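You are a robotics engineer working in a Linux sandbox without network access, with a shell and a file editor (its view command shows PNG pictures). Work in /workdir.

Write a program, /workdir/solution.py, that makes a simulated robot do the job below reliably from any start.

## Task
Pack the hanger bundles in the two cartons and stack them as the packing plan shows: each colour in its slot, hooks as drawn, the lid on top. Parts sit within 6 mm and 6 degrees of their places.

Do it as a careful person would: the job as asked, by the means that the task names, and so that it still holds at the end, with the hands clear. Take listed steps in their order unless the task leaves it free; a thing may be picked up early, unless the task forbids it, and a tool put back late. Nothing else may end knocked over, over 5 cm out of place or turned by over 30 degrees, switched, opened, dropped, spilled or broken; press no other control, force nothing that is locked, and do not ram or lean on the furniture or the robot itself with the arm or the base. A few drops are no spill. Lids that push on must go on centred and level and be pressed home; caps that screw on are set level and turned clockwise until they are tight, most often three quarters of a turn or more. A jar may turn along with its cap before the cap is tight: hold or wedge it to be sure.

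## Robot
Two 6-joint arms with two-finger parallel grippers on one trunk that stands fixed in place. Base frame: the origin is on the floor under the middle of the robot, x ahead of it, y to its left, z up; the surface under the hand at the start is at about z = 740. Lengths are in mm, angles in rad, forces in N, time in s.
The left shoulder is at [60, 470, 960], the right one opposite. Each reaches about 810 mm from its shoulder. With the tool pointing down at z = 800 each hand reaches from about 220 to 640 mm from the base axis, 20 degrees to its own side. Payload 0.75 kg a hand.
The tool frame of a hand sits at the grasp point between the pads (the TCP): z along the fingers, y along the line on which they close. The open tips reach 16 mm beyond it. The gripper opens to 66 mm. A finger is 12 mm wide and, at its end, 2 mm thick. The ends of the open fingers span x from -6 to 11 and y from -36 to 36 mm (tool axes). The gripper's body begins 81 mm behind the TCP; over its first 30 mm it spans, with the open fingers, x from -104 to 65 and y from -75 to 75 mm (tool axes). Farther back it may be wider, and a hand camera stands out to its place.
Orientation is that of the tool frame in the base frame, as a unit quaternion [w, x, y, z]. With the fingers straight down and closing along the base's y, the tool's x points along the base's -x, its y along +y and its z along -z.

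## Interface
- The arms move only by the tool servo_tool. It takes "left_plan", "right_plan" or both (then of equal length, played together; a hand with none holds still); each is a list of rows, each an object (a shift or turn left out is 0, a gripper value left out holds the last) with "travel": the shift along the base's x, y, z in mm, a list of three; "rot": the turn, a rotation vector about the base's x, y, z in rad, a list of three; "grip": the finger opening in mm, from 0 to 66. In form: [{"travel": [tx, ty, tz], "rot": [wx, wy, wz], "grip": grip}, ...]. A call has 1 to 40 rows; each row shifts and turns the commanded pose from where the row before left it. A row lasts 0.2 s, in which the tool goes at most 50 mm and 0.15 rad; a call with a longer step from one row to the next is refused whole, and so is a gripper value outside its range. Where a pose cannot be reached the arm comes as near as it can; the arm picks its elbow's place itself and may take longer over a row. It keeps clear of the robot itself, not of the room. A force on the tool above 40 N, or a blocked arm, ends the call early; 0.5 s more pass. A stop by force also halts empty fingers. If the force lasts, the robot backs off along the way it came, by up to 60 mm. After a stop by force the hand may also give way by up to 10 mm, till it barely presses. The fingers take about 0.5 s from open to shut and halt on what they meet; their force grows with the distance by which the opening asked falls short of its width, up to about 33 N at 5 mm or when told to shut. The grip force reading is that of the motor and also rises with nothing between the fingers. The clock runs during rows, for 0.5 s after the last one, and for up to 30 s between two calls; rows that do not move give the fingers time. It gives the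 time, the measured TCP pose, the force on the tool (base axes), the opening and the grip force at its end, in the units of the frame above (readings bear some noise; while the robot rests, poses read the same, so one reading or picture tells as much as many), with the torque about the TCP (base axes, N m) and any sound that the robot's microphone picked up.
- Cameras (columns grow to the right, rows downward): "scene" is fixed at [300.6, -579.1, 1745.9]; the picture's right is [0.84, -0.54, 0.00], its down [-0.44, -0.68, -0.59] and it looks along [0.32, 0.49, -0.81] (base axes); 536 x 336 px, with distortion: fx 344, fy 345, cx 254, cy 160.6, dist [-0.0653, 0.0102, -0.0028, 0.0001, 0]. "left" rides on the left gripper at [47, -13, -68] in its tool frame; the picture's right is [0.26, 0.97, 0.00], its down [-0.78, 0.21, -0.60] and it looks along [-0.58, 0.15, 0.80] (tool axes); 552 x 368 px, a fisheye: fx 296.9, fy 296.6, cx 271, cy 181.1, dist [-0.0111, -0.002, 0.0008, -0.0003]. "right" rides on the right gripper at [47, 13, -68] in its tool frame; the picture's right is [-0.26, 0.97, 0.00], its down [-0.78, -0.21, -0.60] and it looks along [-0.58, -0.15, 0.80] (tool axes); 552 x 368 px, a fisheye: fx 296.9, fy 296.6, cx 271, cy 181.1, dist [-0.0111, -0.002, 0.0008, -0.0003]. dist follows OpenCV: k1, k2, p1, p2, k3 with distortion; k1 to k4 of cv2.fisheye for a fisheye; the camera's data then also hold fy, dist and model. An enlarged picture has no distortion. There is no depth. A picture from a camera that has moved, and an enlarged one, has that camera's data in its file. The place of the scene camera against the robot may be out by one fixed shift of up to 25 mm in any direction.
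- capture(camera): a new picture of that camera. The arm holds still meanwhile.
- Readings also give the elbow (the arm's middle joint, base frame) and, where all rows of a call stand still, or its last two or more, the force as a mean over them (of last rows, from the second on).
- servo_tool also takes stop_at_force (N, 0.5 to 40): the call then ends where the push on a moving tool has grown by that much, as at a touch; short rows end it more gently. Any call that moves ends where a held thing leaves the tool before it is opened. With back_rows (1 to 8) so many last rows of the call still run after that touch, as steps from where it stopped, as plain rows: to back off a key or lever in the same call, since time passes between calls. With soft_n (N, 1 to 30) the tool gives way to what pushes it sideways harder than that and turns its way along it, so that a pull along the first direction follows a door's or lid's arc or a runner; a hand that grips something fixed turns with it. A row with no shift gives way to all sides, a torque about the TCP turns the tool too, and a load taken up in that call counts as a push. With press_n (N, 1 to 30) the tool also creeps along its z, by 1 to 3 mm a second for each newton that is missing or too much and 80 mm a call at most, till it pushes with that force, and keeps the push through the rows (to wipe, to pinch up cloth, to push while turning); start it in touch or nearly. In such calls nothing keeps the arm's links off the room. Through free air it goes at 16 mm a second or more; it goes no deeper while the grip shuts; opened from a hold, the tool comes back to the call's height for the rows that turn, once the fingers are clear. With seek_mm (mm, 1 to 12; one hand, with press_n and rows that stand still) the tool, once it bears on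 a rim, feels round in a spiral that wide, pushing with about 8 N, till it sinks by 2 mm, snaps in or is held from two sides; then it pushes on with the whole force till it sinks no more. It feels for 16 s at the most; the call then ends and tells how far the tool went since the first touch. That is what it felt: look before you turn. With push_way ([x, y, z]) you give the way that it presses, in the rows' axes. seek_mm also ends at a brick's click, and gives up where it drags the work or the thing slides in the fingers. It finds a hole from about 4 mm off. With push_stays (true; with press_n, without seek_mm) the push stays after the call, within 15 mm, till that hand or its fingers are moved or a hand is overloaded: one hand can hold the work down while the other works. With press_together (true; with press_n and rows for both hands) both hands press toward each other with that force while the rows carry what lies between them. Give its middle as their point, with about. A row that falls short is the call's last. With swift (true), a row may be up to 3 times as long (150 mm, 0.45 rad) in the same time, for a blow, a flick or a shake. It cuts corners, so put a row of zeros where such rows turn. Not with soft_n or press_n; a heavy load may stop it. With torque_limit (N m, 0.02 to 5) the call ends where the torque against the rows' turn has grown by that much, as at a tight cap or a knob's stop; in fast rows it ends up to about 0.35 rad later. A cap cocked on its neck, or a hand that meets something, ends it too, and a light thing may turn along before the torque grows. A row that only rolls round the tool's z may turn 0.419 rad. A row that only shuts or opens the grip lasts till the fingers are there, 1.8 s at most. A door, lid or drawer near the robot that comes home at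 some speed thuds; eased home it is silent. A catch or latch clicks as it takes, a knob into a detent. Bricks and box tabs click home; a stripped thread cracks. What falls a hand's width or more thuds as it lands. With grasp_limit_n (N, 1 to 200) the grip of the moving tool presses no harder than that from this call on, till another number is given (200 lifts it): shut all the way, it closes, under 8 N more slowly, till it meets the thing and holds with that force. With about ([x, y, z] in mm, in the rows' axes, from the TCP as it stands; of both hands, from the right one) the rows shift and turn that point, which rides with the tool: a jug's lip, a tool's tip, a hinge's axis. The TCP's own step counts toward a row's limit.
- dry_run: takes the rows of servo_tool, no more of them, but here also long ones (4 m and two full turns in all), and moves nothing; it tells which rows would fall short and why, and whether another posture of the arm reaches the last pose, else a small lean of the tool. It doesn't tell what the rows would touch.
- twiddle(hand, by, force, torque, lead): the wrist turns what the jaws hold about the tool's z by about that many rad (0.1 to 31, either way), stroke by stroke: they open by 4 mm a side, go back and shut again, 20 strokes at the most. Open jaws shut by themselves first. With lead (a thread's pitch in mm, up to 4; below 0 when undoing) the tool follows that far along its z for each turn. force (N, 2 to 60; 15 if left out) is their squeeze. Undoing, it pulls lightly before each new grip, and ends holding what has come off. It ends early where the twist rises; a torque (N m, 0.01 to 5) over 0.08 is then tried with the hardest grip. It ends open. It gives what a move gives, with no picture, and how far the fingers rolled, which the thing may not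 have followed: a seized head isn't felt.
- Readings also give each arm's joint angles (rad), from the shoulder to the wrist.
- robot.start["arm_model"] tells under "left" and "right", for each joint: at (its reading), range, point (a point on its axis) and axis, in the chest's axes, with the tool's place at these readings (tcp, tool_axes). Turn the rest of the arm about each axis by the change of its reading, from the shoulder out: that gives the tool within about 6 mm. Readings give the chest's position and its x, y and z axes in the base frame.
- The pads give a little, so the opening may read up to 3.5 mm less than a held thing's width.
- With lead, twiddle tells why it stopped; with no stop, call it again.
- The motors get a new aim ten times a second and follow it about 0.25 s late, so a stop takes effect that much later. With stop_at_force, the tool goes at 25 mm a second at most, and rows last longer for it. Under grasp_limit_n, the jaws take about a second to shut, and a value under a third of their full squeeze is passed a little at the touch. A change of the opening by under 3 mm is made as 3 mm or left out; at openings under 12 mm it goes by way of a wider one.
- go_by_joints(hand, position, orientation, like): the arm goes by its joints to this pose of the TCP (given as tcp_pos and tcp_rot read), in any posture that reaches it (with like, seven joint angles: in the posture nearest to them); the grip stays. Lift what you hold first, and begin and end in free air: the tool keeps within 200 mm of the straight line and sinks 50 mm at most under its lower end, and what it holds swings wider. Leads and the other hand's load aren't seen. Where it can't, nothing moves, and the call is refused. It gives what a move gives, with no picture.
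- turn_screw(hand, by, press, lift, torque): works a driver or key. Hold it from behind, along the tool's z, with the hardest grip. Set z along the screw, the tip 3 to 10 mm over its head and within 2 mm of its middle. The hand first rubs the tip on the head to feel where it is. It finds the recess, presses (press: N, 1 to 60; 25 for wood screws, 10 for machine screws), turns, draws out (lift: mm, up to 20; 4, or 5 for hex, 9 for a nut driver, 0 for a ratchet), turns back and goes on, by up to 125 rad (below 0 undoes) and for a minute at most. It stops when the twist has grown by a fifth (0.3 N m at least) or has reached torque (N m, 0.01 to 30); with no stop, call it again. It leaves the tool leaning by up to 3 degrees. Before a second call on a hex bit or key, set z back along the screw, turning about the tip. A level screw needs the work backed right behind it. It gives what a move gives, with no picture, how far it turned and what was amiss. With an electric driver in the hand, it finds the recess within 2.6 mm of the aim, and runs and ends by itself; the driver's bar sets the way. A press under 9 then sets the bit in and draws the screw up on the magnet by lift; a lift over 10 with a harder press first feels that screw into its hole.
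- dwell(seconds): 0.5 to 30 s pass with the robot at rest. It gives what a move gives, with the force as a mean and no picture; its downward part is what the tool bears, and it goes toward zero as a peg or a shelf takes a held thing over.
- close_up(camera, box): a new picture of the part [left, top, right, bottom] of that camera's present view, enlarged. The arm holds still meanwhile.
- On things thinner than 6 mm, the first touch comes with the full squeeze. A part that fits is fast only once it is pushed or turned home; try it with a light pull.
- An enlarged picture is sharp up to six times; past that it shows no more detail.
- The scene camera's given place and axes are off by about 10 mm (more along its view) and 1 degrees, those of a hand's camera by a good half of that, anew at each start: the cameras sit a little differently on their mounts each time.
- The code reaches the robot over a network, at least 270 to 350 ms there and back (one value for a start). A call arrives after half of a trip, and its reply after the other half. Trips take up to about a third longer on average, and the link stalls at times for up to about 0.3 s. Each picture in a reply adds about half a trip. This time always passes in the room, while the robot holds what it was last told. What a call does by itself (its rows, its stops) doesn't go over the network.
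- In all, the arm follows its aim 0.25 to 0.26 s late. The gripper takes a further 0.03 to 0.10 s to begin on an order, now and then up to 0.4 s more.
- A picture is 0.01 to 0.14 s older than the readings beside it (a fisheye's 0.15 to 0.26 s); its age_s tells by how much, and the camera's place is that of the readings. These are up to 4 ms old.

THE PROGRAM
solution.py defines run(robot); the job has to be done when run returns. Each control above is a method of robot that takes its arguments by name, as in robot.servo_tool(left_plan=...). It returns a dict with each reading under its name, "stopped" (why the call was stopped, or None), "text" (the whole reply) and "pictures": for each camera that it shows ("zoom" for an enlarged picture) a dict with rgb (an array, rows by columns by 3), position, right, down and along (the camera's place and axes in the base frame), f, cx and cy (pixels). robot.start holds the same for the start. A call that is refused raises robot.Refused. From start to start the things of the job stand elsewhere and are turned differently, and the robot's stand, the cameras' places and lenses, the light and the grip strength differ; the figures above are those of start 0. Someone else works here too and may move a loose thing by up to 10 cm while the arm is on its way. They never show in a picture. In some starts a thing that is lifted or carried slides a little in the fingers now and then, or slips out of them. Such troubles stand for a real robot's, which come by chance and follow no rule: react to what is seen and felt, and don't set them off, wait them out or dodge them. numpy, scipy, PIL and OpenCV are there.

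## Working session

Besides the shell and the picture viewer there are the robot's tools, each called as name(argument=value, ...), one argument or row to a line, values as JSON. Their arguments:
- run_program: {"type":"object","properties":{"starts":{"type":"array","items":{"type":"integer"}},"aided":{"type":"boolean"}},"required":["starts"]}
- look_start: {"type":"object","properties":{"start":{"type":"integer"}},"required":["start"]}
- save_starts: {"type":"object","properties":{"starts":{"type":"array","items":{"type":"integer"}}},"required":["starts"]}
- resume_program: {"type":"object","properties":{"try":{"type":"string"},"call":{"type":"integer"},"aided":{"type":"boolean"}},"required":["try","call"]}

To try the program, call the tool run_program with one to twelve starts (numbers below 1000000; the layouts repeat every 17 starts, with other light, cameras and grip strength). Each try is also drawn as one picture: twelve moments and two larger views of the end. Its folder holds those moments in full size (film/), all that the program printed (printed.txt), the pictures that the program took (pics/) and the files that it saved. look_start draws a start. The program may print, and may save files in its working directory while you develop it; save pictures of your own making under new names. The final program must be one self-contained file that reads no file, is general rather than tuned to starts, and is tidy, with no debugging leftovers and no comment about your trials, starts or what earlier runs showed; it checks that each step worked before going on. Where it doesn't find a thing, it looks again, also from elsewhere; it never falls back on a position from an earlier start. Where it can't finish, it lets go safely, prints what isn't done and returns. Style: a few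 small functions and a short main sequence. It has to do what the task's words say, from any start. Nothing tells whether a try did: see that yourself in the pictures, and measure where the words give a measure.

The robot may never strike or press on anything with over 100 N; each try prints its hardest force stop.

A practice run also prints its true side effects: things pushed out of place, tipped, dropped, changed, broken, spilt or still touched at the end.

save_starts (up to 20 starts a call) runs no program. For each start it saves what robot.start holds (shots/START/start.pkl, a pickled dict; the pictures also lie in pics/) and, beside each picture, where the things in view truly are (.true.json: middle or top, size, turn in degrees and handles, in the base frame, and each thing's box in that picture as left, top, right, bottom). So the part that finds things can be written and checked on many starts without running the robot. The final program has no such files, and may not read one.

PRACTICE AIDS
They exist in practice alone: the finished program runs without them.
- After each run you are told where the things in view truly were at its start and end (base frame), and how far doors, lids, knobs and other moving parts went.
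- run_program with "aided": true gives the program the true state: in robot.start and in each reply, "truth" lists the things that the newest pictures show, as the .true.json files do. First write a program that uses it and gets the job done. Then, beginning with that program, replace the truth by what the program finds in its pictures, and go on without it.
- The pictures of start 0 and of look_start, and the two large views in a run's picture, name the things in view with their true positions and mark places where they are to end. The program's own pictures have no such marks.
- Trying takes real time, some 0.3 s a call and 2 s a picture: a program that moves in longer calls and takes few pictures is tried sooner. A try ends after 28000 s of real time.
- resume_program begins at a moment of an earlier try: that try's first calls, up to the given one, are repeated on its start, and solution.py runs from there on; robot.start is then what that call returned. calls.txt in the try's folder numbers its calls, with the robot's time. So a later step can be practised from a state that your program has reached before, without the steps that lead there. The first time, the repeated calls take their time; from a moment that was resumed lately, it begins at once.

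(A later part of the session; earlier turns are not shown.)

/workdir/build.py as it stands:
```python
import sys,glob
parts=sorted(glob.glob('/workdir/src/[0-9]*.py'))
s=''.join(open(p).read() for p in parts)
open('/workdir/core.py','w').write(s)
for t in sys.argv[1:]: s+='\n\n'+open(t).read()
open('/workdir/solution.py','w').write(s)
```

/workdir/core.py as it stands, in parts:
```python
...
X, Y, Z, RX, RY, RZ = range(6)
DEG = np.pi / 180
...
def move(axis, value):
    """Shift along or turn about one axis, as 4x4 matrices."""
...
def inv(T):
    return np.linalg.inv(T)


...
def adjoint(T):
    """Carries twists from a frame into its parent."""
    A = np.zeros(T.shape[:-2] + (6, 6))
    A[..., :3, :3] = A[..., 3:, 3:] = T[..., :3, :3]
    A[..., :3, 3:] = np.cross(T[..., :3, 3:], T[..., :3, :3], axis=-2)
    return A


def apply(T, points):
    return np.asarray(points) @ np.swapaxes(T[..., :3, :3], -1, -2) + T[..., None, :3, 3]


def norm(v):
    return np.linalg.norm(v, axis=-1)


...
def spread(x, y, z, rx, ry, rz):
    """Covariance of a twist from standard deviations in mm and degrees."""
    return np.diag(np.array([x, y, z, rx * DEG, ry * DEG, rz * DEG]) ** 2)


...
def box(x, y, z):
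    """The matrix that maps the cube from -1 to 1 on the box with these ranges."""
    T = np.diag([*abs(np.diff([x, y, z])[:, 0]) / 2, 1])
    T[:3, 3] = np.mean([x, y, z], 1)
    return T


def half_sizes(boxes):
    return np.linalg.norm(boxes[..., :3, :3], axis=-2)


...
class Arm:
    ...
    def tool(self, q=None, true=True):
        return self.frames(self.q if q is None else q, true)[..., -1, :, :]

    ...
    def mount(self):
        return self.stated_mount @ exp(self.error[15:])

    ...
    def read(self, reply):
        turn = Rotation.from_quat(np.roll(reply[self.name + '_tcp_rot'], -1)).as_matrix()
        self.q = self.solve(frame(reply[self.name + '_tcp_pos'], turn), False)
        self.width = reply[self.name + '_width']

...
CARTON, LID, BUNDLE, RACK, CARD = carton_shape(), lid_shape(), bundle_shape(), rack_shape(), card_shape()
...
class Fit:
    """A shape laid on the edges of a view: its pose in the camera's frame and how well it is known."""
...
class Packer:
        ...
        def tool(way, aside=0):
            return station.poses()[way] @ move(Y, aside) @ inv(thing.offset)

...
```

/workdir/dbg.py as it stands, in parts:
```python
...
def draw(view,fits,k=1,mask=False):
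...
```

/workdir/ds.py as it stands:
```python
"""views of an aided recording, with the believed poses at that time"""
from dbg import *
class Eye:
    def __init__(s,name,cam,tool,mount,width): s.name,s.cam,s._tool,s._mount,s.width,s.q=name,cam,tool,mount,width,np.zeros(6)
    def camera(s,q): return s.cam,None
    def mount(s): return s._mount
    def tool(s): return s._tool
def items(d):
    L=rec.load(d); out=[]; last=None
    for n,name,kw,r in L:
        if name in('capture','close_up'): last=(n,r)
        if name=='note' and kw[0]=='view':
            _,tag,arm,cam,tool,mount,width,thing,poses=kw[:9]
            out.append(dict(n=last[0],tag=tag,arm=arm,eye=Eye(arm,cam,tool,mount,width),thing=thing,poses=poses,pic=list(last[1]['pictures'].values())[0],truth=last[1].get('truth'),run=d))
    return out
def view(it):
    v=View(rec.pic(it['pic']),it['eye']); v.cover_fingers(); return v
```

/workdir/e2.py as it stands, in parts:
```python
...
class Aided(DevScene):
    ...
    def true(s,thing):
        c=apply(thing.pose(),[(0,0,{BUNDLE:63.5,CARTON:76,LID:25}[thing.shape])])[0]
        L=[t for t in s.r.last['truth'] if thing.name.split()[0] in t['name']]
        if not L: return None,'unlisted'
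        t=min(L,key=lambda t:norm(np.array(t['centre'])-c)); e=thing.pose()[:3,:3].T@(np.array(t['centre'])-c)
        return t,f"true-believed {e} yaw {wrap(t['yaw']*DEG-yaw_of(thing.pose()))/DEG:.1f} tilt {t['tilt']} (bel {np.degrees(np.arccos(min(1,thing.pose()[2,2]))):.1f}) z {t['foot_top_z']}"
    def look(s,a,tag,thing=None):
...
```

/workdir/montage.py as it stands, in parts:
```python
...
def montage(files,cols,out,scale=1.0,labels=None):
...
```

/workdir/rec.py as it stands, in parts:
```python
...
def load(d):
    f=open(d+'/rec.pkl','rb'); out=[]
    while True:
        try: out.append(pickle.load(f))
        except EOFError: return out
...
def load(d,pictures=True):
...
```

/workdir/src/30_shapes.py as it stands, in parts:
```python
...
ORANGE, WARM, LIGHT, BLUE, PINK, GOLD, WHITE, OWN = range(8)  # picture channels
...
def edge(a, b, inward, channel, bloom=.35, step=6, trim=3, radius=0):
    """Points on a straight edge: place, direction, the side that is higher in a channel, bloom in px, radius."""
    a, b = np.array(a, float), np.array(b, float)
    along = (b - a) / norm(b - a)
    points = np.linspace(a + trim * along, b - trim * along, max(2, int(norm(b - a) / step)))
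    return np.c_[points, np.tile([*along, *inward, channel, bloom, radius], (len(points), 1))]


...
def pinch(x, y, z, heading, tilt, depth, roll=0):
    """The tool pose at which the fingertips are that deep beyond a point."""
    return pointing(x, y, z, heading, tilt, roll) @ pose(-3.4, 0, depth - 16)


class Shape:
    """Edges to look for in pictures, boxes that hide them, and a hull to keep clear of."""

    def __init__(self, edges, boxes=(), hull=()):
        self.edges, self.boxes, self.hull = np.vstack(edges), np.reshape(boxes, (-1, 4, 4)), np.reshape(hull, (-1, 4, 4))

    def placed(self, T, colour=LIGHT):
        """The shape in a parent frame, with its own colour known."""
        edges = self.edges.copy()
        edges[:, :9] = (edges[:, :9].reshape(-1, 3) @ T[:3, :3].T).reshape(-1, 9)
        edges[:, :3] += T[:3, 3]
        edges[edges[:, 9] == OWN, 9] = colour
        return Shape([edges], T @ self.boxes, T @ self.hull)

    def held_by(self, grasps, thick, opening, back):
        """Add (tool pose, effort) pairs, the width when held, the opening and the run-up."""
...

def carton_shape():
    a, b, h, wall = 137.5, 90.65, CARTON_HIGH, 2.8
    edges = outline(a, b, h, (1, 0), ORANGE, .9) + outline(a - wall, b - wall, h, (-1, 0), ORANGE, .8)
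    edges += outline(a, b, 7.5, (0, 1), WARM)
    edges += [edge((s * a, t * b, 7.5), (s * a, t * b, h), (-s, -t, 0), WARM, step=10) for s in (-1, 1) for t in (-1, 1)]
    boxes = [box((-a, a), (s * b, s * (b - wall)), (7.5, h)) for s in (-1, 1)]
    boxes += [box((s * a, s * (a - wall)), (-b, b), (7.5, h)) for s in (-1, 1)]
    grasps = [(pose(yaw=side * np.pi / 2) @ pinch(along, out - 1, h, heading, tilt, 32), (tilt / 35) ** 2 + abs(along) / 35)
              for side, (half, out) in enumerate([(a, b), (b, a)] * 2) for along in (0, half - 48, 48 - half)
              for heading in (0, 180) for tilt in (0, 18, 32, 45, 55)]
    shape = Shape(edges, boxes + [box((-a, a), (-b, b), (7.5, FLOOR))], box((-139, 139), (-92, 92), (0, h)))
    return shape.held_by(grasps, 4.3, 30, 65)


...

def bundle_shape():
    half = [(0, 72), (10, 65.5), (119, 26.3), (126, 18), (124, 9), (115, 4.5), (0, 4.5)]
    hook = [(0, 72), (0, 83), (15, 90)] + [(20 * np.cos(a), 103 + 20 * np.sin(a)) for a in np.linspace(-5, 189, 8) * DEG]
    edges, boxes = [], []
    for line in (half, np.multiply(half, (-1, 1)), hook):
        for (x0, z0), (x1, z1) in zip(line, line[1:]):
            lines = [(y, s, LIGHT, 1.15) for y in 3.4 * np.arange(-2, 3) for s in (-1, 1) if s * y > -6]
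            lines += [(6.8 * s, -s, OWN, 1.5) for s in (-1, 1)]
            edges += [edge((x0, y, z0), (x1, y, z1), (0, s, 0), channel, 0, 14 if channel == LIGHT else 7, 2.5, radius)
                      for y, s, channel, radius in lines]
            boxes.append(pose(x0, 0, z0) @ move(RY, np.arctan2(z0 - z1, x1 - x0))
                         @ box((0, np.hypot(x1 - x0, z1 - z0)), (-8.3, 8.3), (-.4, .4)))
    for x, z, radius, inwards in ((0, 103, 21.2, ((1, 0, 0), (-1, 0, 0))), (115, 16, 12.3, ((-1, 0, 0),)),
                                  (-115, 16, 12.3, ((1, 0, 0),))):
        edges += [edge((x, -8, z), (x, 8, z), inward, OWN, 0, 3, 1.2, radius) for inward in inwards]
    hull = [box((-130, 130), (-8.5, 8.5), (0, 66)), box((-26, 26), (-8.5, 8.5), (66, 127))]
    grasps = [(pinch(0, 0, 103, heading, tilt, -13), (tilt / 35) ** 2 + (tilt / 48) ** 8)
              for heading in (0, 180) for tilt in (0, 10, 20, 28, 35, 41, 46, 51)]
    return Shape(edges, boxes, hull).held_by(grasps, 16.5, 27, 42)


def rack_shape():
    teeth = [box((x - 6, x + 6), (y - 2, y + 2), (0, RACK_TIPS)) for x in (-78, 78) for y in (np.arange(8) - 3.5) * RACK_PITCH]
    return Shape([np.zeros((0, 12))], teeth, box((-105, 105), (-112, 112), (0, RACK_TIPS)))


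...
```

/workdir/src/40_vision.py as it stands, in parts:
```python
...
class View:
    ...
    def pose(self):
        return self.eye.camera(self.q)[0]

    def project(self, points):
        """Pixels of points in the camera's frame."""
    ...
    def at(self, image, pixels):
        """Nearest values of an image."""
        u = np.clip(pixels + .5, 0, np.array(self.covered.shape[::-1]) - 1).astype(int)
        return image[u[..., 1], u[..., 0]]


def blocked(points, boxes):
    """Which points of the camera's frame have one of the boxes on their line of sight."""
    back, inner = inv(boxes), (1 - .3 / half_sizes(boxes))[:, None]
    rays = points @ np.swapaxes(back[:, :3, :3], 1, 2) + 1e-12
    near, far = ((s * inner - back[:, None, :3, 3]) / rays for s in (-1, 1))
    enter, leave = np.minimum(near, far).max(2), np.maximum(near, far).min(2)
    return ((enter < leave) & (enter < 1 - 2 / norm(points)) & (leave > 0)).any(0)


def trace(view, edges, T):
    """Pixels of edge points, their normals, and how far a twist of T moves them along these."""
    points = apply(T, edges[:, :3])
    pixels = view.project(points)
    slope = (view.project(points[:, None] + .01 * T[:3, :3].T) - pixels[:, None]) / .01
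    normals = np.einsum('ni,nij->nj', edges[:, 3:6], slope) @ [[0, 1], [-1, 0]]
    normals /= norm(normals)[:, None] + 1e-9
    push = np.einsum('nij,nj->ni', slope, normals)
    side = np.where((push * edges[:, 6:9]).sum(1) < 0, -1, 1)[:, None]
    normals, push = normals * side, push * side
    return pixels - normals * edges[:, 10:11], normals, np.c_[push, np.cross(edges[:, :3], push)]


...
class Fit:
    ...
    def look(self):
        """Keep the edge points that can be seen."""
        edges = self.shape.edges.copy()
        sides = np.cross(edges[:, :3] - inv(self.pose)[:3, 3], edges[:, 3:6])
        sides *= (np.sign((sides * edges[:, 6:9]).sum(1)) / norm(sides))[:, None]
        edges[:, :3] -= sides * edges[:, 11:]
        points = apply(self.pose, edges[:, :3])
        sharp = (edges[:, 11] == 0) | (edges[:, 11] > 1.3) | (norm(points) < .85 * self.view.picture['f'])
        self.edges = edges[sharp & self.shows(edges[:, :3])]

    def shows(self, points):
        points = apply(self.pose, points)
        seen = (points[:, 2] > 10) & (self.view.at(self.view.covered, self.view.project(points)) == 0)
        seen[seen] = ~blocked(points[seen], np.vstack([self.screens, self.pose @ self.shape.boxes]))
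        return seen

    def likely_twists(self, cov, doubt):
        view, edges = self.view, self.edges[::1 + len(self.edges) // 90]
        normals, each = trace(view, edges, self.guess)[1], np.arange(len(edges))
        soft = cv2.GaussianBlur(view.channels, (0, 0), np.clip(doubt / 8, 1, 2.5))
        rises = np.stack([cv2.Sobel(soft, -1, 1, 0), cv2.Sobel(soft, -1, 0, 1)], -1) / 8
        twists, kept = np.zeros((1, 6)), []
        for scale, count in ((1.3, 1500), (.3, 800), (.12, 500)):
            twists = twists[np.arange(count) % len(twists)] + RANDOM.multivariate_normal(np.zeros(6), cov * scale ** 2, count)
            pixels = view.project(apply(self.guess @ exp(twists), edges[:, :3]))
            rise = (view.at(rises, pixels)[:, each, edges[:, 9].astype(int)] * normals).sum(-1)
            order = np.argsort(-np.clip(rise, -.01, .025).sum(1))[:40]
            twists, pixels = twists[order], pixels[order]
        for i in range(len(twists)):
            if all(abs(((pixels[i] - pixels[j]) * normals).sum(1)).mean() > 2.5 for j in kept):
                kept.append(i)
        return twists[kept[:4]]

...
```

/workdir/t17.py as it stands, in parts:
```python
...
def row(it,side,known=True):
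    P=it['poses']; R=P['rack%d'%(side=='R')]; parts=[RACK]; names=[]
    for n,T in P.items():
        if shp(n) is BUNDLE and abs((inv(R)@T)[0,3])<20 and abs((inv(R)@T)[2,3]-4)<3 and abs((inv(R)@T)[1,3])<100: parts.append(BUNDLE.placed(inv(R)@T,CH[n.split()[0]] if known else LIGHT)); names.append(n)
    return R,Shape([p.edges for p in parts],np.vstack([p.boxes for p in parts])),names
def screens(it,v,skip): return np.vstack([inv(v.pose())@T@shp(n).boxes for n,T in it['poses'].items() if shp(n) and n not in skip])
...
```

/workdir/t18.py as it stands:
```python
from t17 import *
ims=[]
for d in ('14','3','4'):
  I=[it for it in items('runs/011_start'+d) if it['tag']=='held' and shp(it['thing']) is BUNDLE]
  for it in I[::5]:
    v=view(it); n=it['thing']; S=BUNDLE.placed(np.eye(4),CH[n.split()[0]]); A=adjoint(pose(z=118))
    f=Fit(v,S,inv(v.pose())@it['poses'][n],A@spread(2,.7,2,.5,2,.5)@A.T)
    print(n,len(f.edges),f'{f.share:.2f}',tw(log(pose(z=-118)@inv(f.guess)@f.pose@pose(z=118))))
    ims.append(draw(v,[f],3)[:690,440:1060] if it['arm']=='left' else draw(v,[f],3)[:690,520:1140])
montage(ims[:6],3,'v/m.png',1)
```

```bash
cd /workdir && export OMP_NUM_THREADS=1; show(){ awk -v a=$2 -v b=$3 '$1>=a && $1<=b' runs/014_start$1/log.txt | sed 's/true-believed/tb/; s/  */ /g' | cut -c1-165; }; echo 21; grep -n -A4 "lid: " runs/014_start21/log.txt | head -3 | cut -c1-160; echo 29; show 29 186 201; echo 26;  show 26 404 420; python3 - <<'E'
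from t17 import *
L=rec.load('runs/014_start21')
for n,name,kw,r in L:
    if r and 358<n<376 and r.get('truth'):
        t=[t for t in r['truth'] if 'lid' in t['name']]; print(n,name,r.get('clock'),r.get('left_tcp_pos'),t and t[0]['centre']) if n in(360,361,362,363,364,365,366) else 0
L=rec.load('runs/014_start22')
for n,name,kw,r in L:
    if r and 29<n<33 and r.get('truth'):
        t=[t for t in r['truth'] if 'yellow' in t['name']]; print(n,name,r.get('clock'),r.get('left_tcp_pos'),r.get('right_tcp_pos'),t and t[0]['centre'])
ims=[]
for d in (29,28):
  for it in [it for it in items(f'runs/014_start{d}') if it['thing']=='green' and it['tag'] in('shut','held','over')][-7:][:3]:
    v=view(it); off=inv(it['eye'].tool())@it['poses']['green']; A=adjoint(inv(off))
    f=Fit(v,CARTON,inv(it['eye'].mount())@off,A@spread(2,1,2,2.5,2.5,1.5)@A.T); ims.append(draw(v,[f],1))
ims+=[f for f in sorted(glob.glob('runs/014_start23/pics/*'),key=os.path.getmtime) if f.endswith('png')][-4:-1] if 0 else [v['file'] for n,name,kw,r in rec.load('runs/014_start23') if r and n in (83,86,92,91,93) for v in r['pictures'].values()][:3]
montage(ims,3,'v/m.png',1)
E
```

```text
21
160:365    0 lid: left tilt 39 roll 15 at [3. 0.] -> GOAL [ 407.   52. 1014.  -91.] aside 0 up 16,42 (0.9s)
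161-367    0   before true-believed [ 0.3  0.5 -0.2] yaw 0.3 tilt 0 (bel 0.0) z [740.0, 790.0] y:0.94/16 l:1.00/128
162-375  570 !!! RECOVER the lid was missed width 0.0
29
188 298 shut width 4.6 force 23.1 grasp error [ 0. -0.6 -1.4] [ 0. -0. -0.]
191 0 held w 4.6 tb [ 1.4 0.6 -3.1] yaw -0.5 tilt 1 (bel 0.5) z [744.0, 904.0]
191 0 in hand 0.54/21 [ 1.1 -6.6 -1.2 -1.4 -0.5 0.8]
193 0 over w 4.7 tb [ 2.9 -0.1 -4.3] yaw -0.8 tilt 2 (bel 0.6) z [896.0, 1061.0]
193 0 in hand 0.49/18 [-1.1 -9.6 0.4 -2.1 0.4 1.1]
198 0 over w 4.7 tb [ 2.2 0.5 -5. ] yaw -0.2 tilt 2 (bel 0.3) z [892.0, 1052.0]
198 0 in hand 0.35/13 [ 0.7 -6.4 -0.3 -2.1 -0.3 0.5]
26
408 621 shut width 14.6 force 26.1 grasp error [-0.3 -0.5 1.9] [-0. 0.1 0. ]
411 0 held w 13.1 tb [-1.2 4.7 0.9] yaw 13.5 tilt 9 (bel 0.3) z [778.0, 859.0]
411 0 in hand 0.00/0 [-0. 0. 0. -0. 0. 0.]
413 0 over w 13.1 tb [-0.7 3.3 0.4] yaw 13.5 tilt 9 (bel 0.5) z [1037.0, 1121.0]
413 0 in hand 0.00/0 [-0. 0. 0. -0. 0. 0.]
416 0 over w 13.1 tb [-2. 4.4 -0. ] yaw 13.2 tilt 9 (bel 0.9) z [1035.0, 1116.0]
416 0 in hand 0.00/0 [-0. 0. 0. -0. 0. 0.]
360 servo_tool 547.9 [339.2, 69.0, 1079.4] [704.0, 407.0, 765.0]
361 servo_tool 549.4 [340.4, 68.0, 1062.0] [704.0, 407.0, 765.0]
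362 servo_tool 550.9 [339.3, 68.3, 1046.7] [704.0, 407.0, 765.0]
363 servo_tool 552.4 [338.7, 67.7, 1047.1] [704.0, 407.0, 765.0]
364 servo_tool 553.8 [338.6, 87.3, 1083.9] [704.0, 407.0, 765.0]
365 capture None None [704.0, 407.0, 765.0]
366 servo_tool 559.8 [686.7, 419.0, 834.6] [704.0, 407.0, 765.0]
30 servo_tool 56.2 [271.2, 537.1, 1098.1] [272.3, -538.5, 1099.1] [484.0, -94.0, 816.0]
31 servo_tool 63.0 [270.9, 537.0, 1098.0] [446.7, -179.9, 942.4] [559.0, -89.0, 816.0]
32 capture None None None [574.0, -87.0, 816.0]
```

View /workdir/v/m.png

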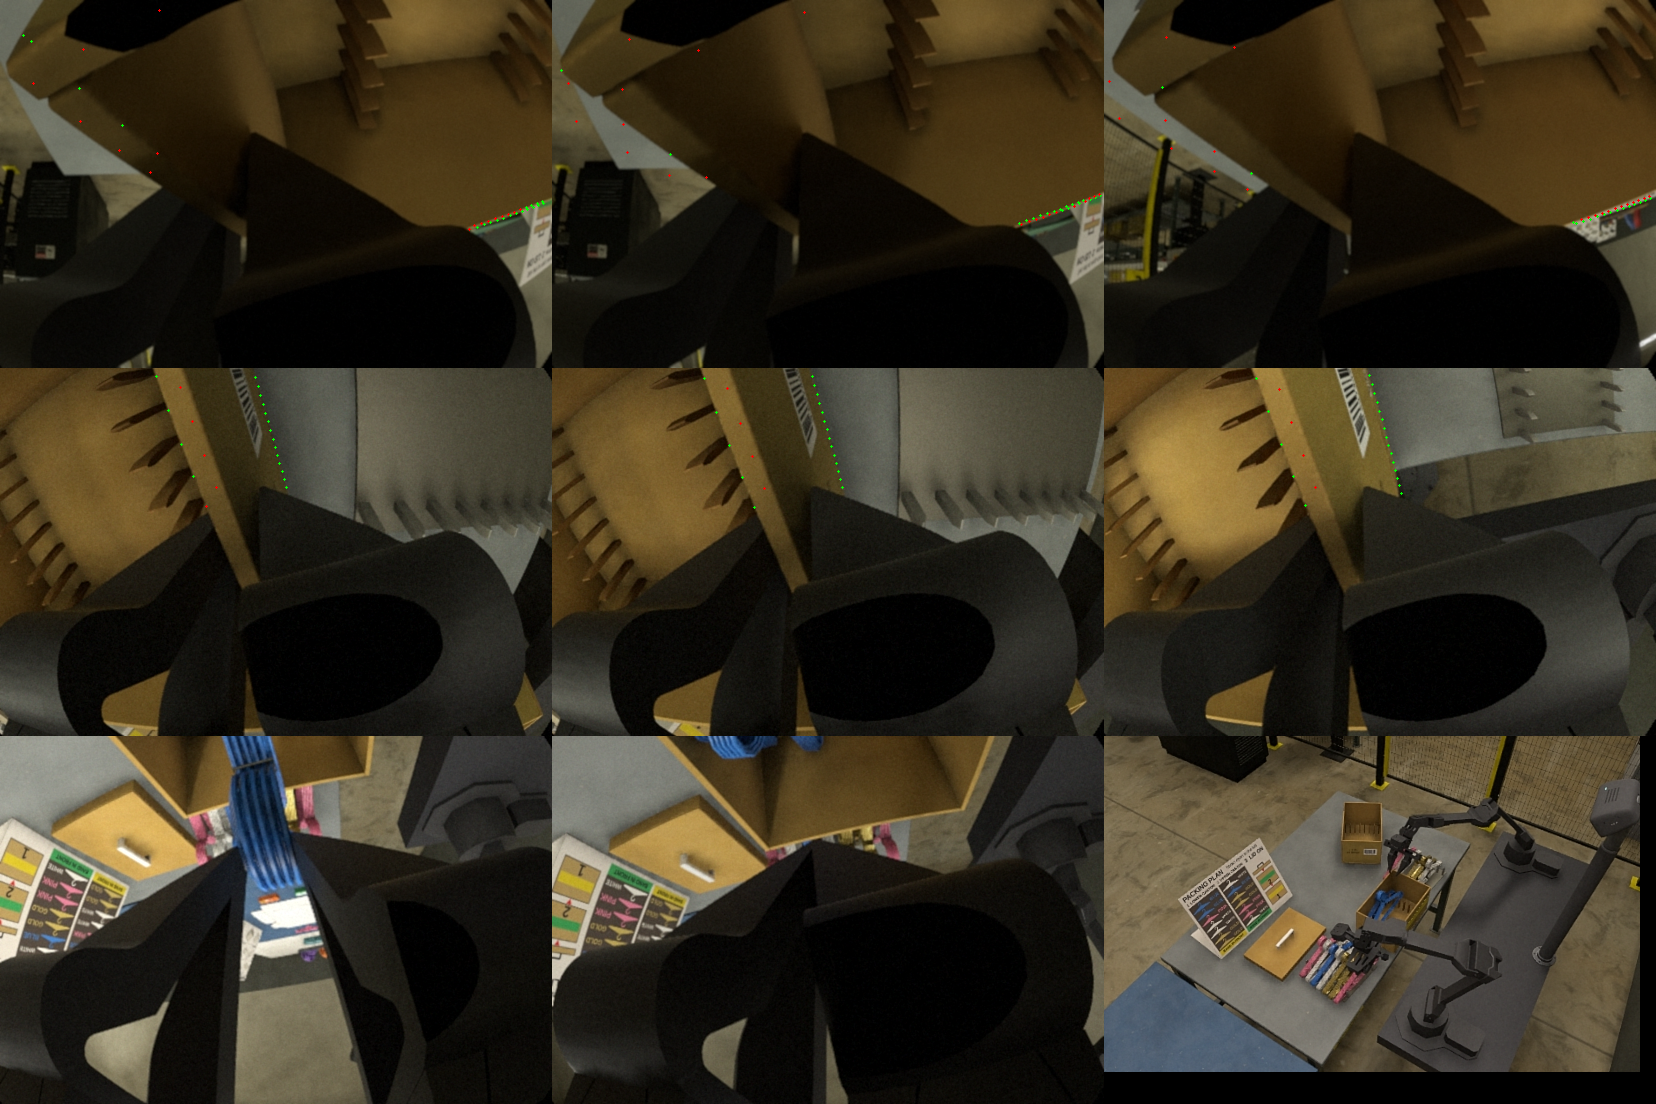

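```bash
cd /workdir && export OMP_NUM_THREADS=1
python3 - <<'E'
p='src/30_shapes.py'; s=open(p).read()
a=s.index('def bundle_shape'); b=s.index('def rack_shape')
s=s[:a]+'''def bundle_shape():
    half = [(0, 74), (12, 65.7), (119, 26.8), (124.6, 19), (123.5, 10.5), (116, 5.5), (0, 5.5)]
    hook = [(0, 74), (0, 84.5), (15, 95)] + [(19 * np.cos(a), 105.5 + 19 * np.sin(a)) for a in np.linspace(0, 195, 8) * DEG]
    edges, boxes = [], []
    for line in (half, np.multiply(half, (-1, 1)), hook):
        for (x0, z0), (x1, z1) in zip(line, line[1:]):
            T, length = pose(x0, 0, z0) @ move(RY, np.arctan2(z0 - z1, x1 - x0)), np.hypot(x1 - x0, z1 - z0)
            wires = [edge((0, 6.8 * s, 1.8 * t), (length, 6.8 * s, 1.8 * t), (0, -s, -t), OWN, 0, 6, 2, 1.1)
                     for s in (-1, 1) for t in (-1, 1)]
            edges.append(Shape(wires).placed(T, OWN).edges)
            boxes.append(T @ box((-.5, length + .5), (-7.9, 7.9), (-2.9, 2.9)))
    for x, z, radius, way in ((0, 105.5, 21.7, 1), (0, 105.5, 21.7, -1), (116, 15.5, 11.8, -1), (-116, 15.5, 11.8, 1)):
        edges.append(edge((x, -8, z), (x, 8, z), (way, 0, 0), OWN, 0, 3, 1.2, radius))
    hull = [box((-130, 130), (-8.5, 8.5), (0, 66)), box((-26, 26), (-8.5, 8.5), (66, 127))]
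    grasps = [(pinch(0, 0, 105, heading, tilt, 2), (tilt / 35) ** 2 + (tilt / 48) ** 8)
              for heading in (0, 180) for tilt in (0, 10, 20, 28, 35, 41, 46, 51)]
    return Shape(edges, boxes, hull, OWN).held_by(grasps, 16.5, 27, 55)


'''+s[b:]
s=s.replace('''    def __init__(self, edges, boxes=(), hull=()):
        self.edges, self.boxes, self.hull = np.vstack(edges), np.reshape(boxes, (-1, 4, 4)), np.reshape(hull, (-1, 4, 4))
''','''    def __init__(self, edges, boxes=(), hull=(), colours=-1):
        self.edges, self.boxes, self.hull = np.vstack(edges), np.reshape(boxes, (-1, 4, 4)), np.reshape(hull, (-1, 4, 4))
        self.colours = np.broadcast_to(colours, len(self.boxes))
''')
s=s.replace("return Shape([edges], T @ self.boxes, T @ self.hull)","return Shape([edges], T @ self.boxes, T @ self.hull, np.where(self.colours == OWN, colour, -1))")
s=s.replace("def carton_shape():","""def joined(shapes):
    return Shape([s.edges for s in shapes], np.vstack([s.boxes for s in shapes]), (), np.hstack([s.colours for s in shapes]))


def carton_shape():""")
open(p,'w').write(s)
p='src/40_vision.py'; s=open(p).read()
a=s.index("def blocked"); b=s.index("def trace")
s=s[:a]+'''def hits(points, boxes):
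    """How far before each point of the camera's frame its line of sight enters each box; nan if it doesn't."""
    back, inner = inv(boxes).astype(np.float32), (1 - .3 / half_sizes(boxes))[..., None].astype(np.float32)
    rays = back[:, :3, :3] @ points.T.astype(np.float32) + 1e-12
    near, far = ((s * inner - back[:, :3, 3:]) / rays for s in (-1, 1))
    enter, leave = np.minimum(near, far).max(1), np.maximum(near, far).min(1)
    return np.where((enter < leave) & (leave > 0), (1 - enter) * norm(points), np.nan)


'''+s[b:]
a=s.index("        edges = self.shape.edges.copy()"); b=s.index("    def likely_twists")
s=s[:a]+'''        edges = self.shape.edges.copy()
        sides = np.cross(edges[:, :3] - inv(self.pose)[:3, 3], edges[:, 3:6])
        sides *= (np.sign((sides * edges[:, 6:9]).sum(1)) / norm(sides))[:, None]
        edges[:, :3] -= sides * edges[:, 11:]
        self.edges = edges[self.shows(edges[:, :3] - 1.3 * sides * (edges[:, 11:] > 0), edges[:, 9])]

    def shows(self, points, colours=OWN):
        """Which points are in plain view, with nothing of that colour behind them."""
        points = apply(self.pose, points)
        seen = (points[:, 2] > 10) & (self.view.at(self.view.covered, self.view.project(points)) == 0)
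        before = hits(points[seen], np.vstack([self.pose @ self.shape.boxes, self.screens]))
        alike = (self.shape.colours[:, None] == np.broadcast_to(colours, len(seen))[seen])
        seen[seen] = ~(before > 2).any(0) & ~(alike & (before[:len(alike)] < np.inf)).any(0)
        return seen

'''+s[b:]
open(p,'w').write(s)
E
sed -i 's/Shape(\[p.edges for p in parts\],np.vstack(\[p.boxes for p in parts\]))/joined(parts)/' t17.py; python3 build.py; python3 t17.py; python3 t18.py | cut -c1-70; python3 t17.py >/dev/null
```

```text
806 0.50 [ 0.54 -1.93  1.03 -0.28 -0.23 -0.07] 0.11s
915 0.54 [ 0.51 -0.16  0.29 -0.18  0.09 -0.27] 0.07s
1016 0.61 [ 0.19  0.12 -1.18  0.8  -0.29  0.08] 0.08s
827 0.56 [ 0.74  0.29  0.77 -0.29 -0.38 -0.  ] 0.07s
888 0.44 [ 1.35  2.16  0.04  0.85 -0.03  0.46] 0.08s
844 0.50 [-0.19  1.93 -0.45  1.    0.36 -0.2 ] 0.07s
blue R0 76 0.70 [-0.11  0.09  1.82 -0.05 -2.01 -0.09]
gold R2 68 0.49 [-0.65  0.28  0.28  0.36  0.61 -0.15]
gold L2 45 0.33 [-0.94 -0.15  0.26  0.03  0.44  0.03]
gold R3 89 0.62 [ 0.34 -0.38  0.28 -0.25  0.15  0.13]
blue R4 70 0.53 [-0.36  0.8   0.14  0.69  0.87  0.19]
gold L2 73 0.60 [ 0.25 -0.52  0.39 -0.26 -0.18  0.07]
blue R0 121 0.79 [-0.24  0.04  0.43  0.12  0.13 -0.09]
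gold R2 100 0.70 [-0.78 -0.46 -0.11  0.13  0.54  0.27]
gold L2 76 0.39 [-0.5   0.16 -0.15  0.05  0.04  0.1 ]
```

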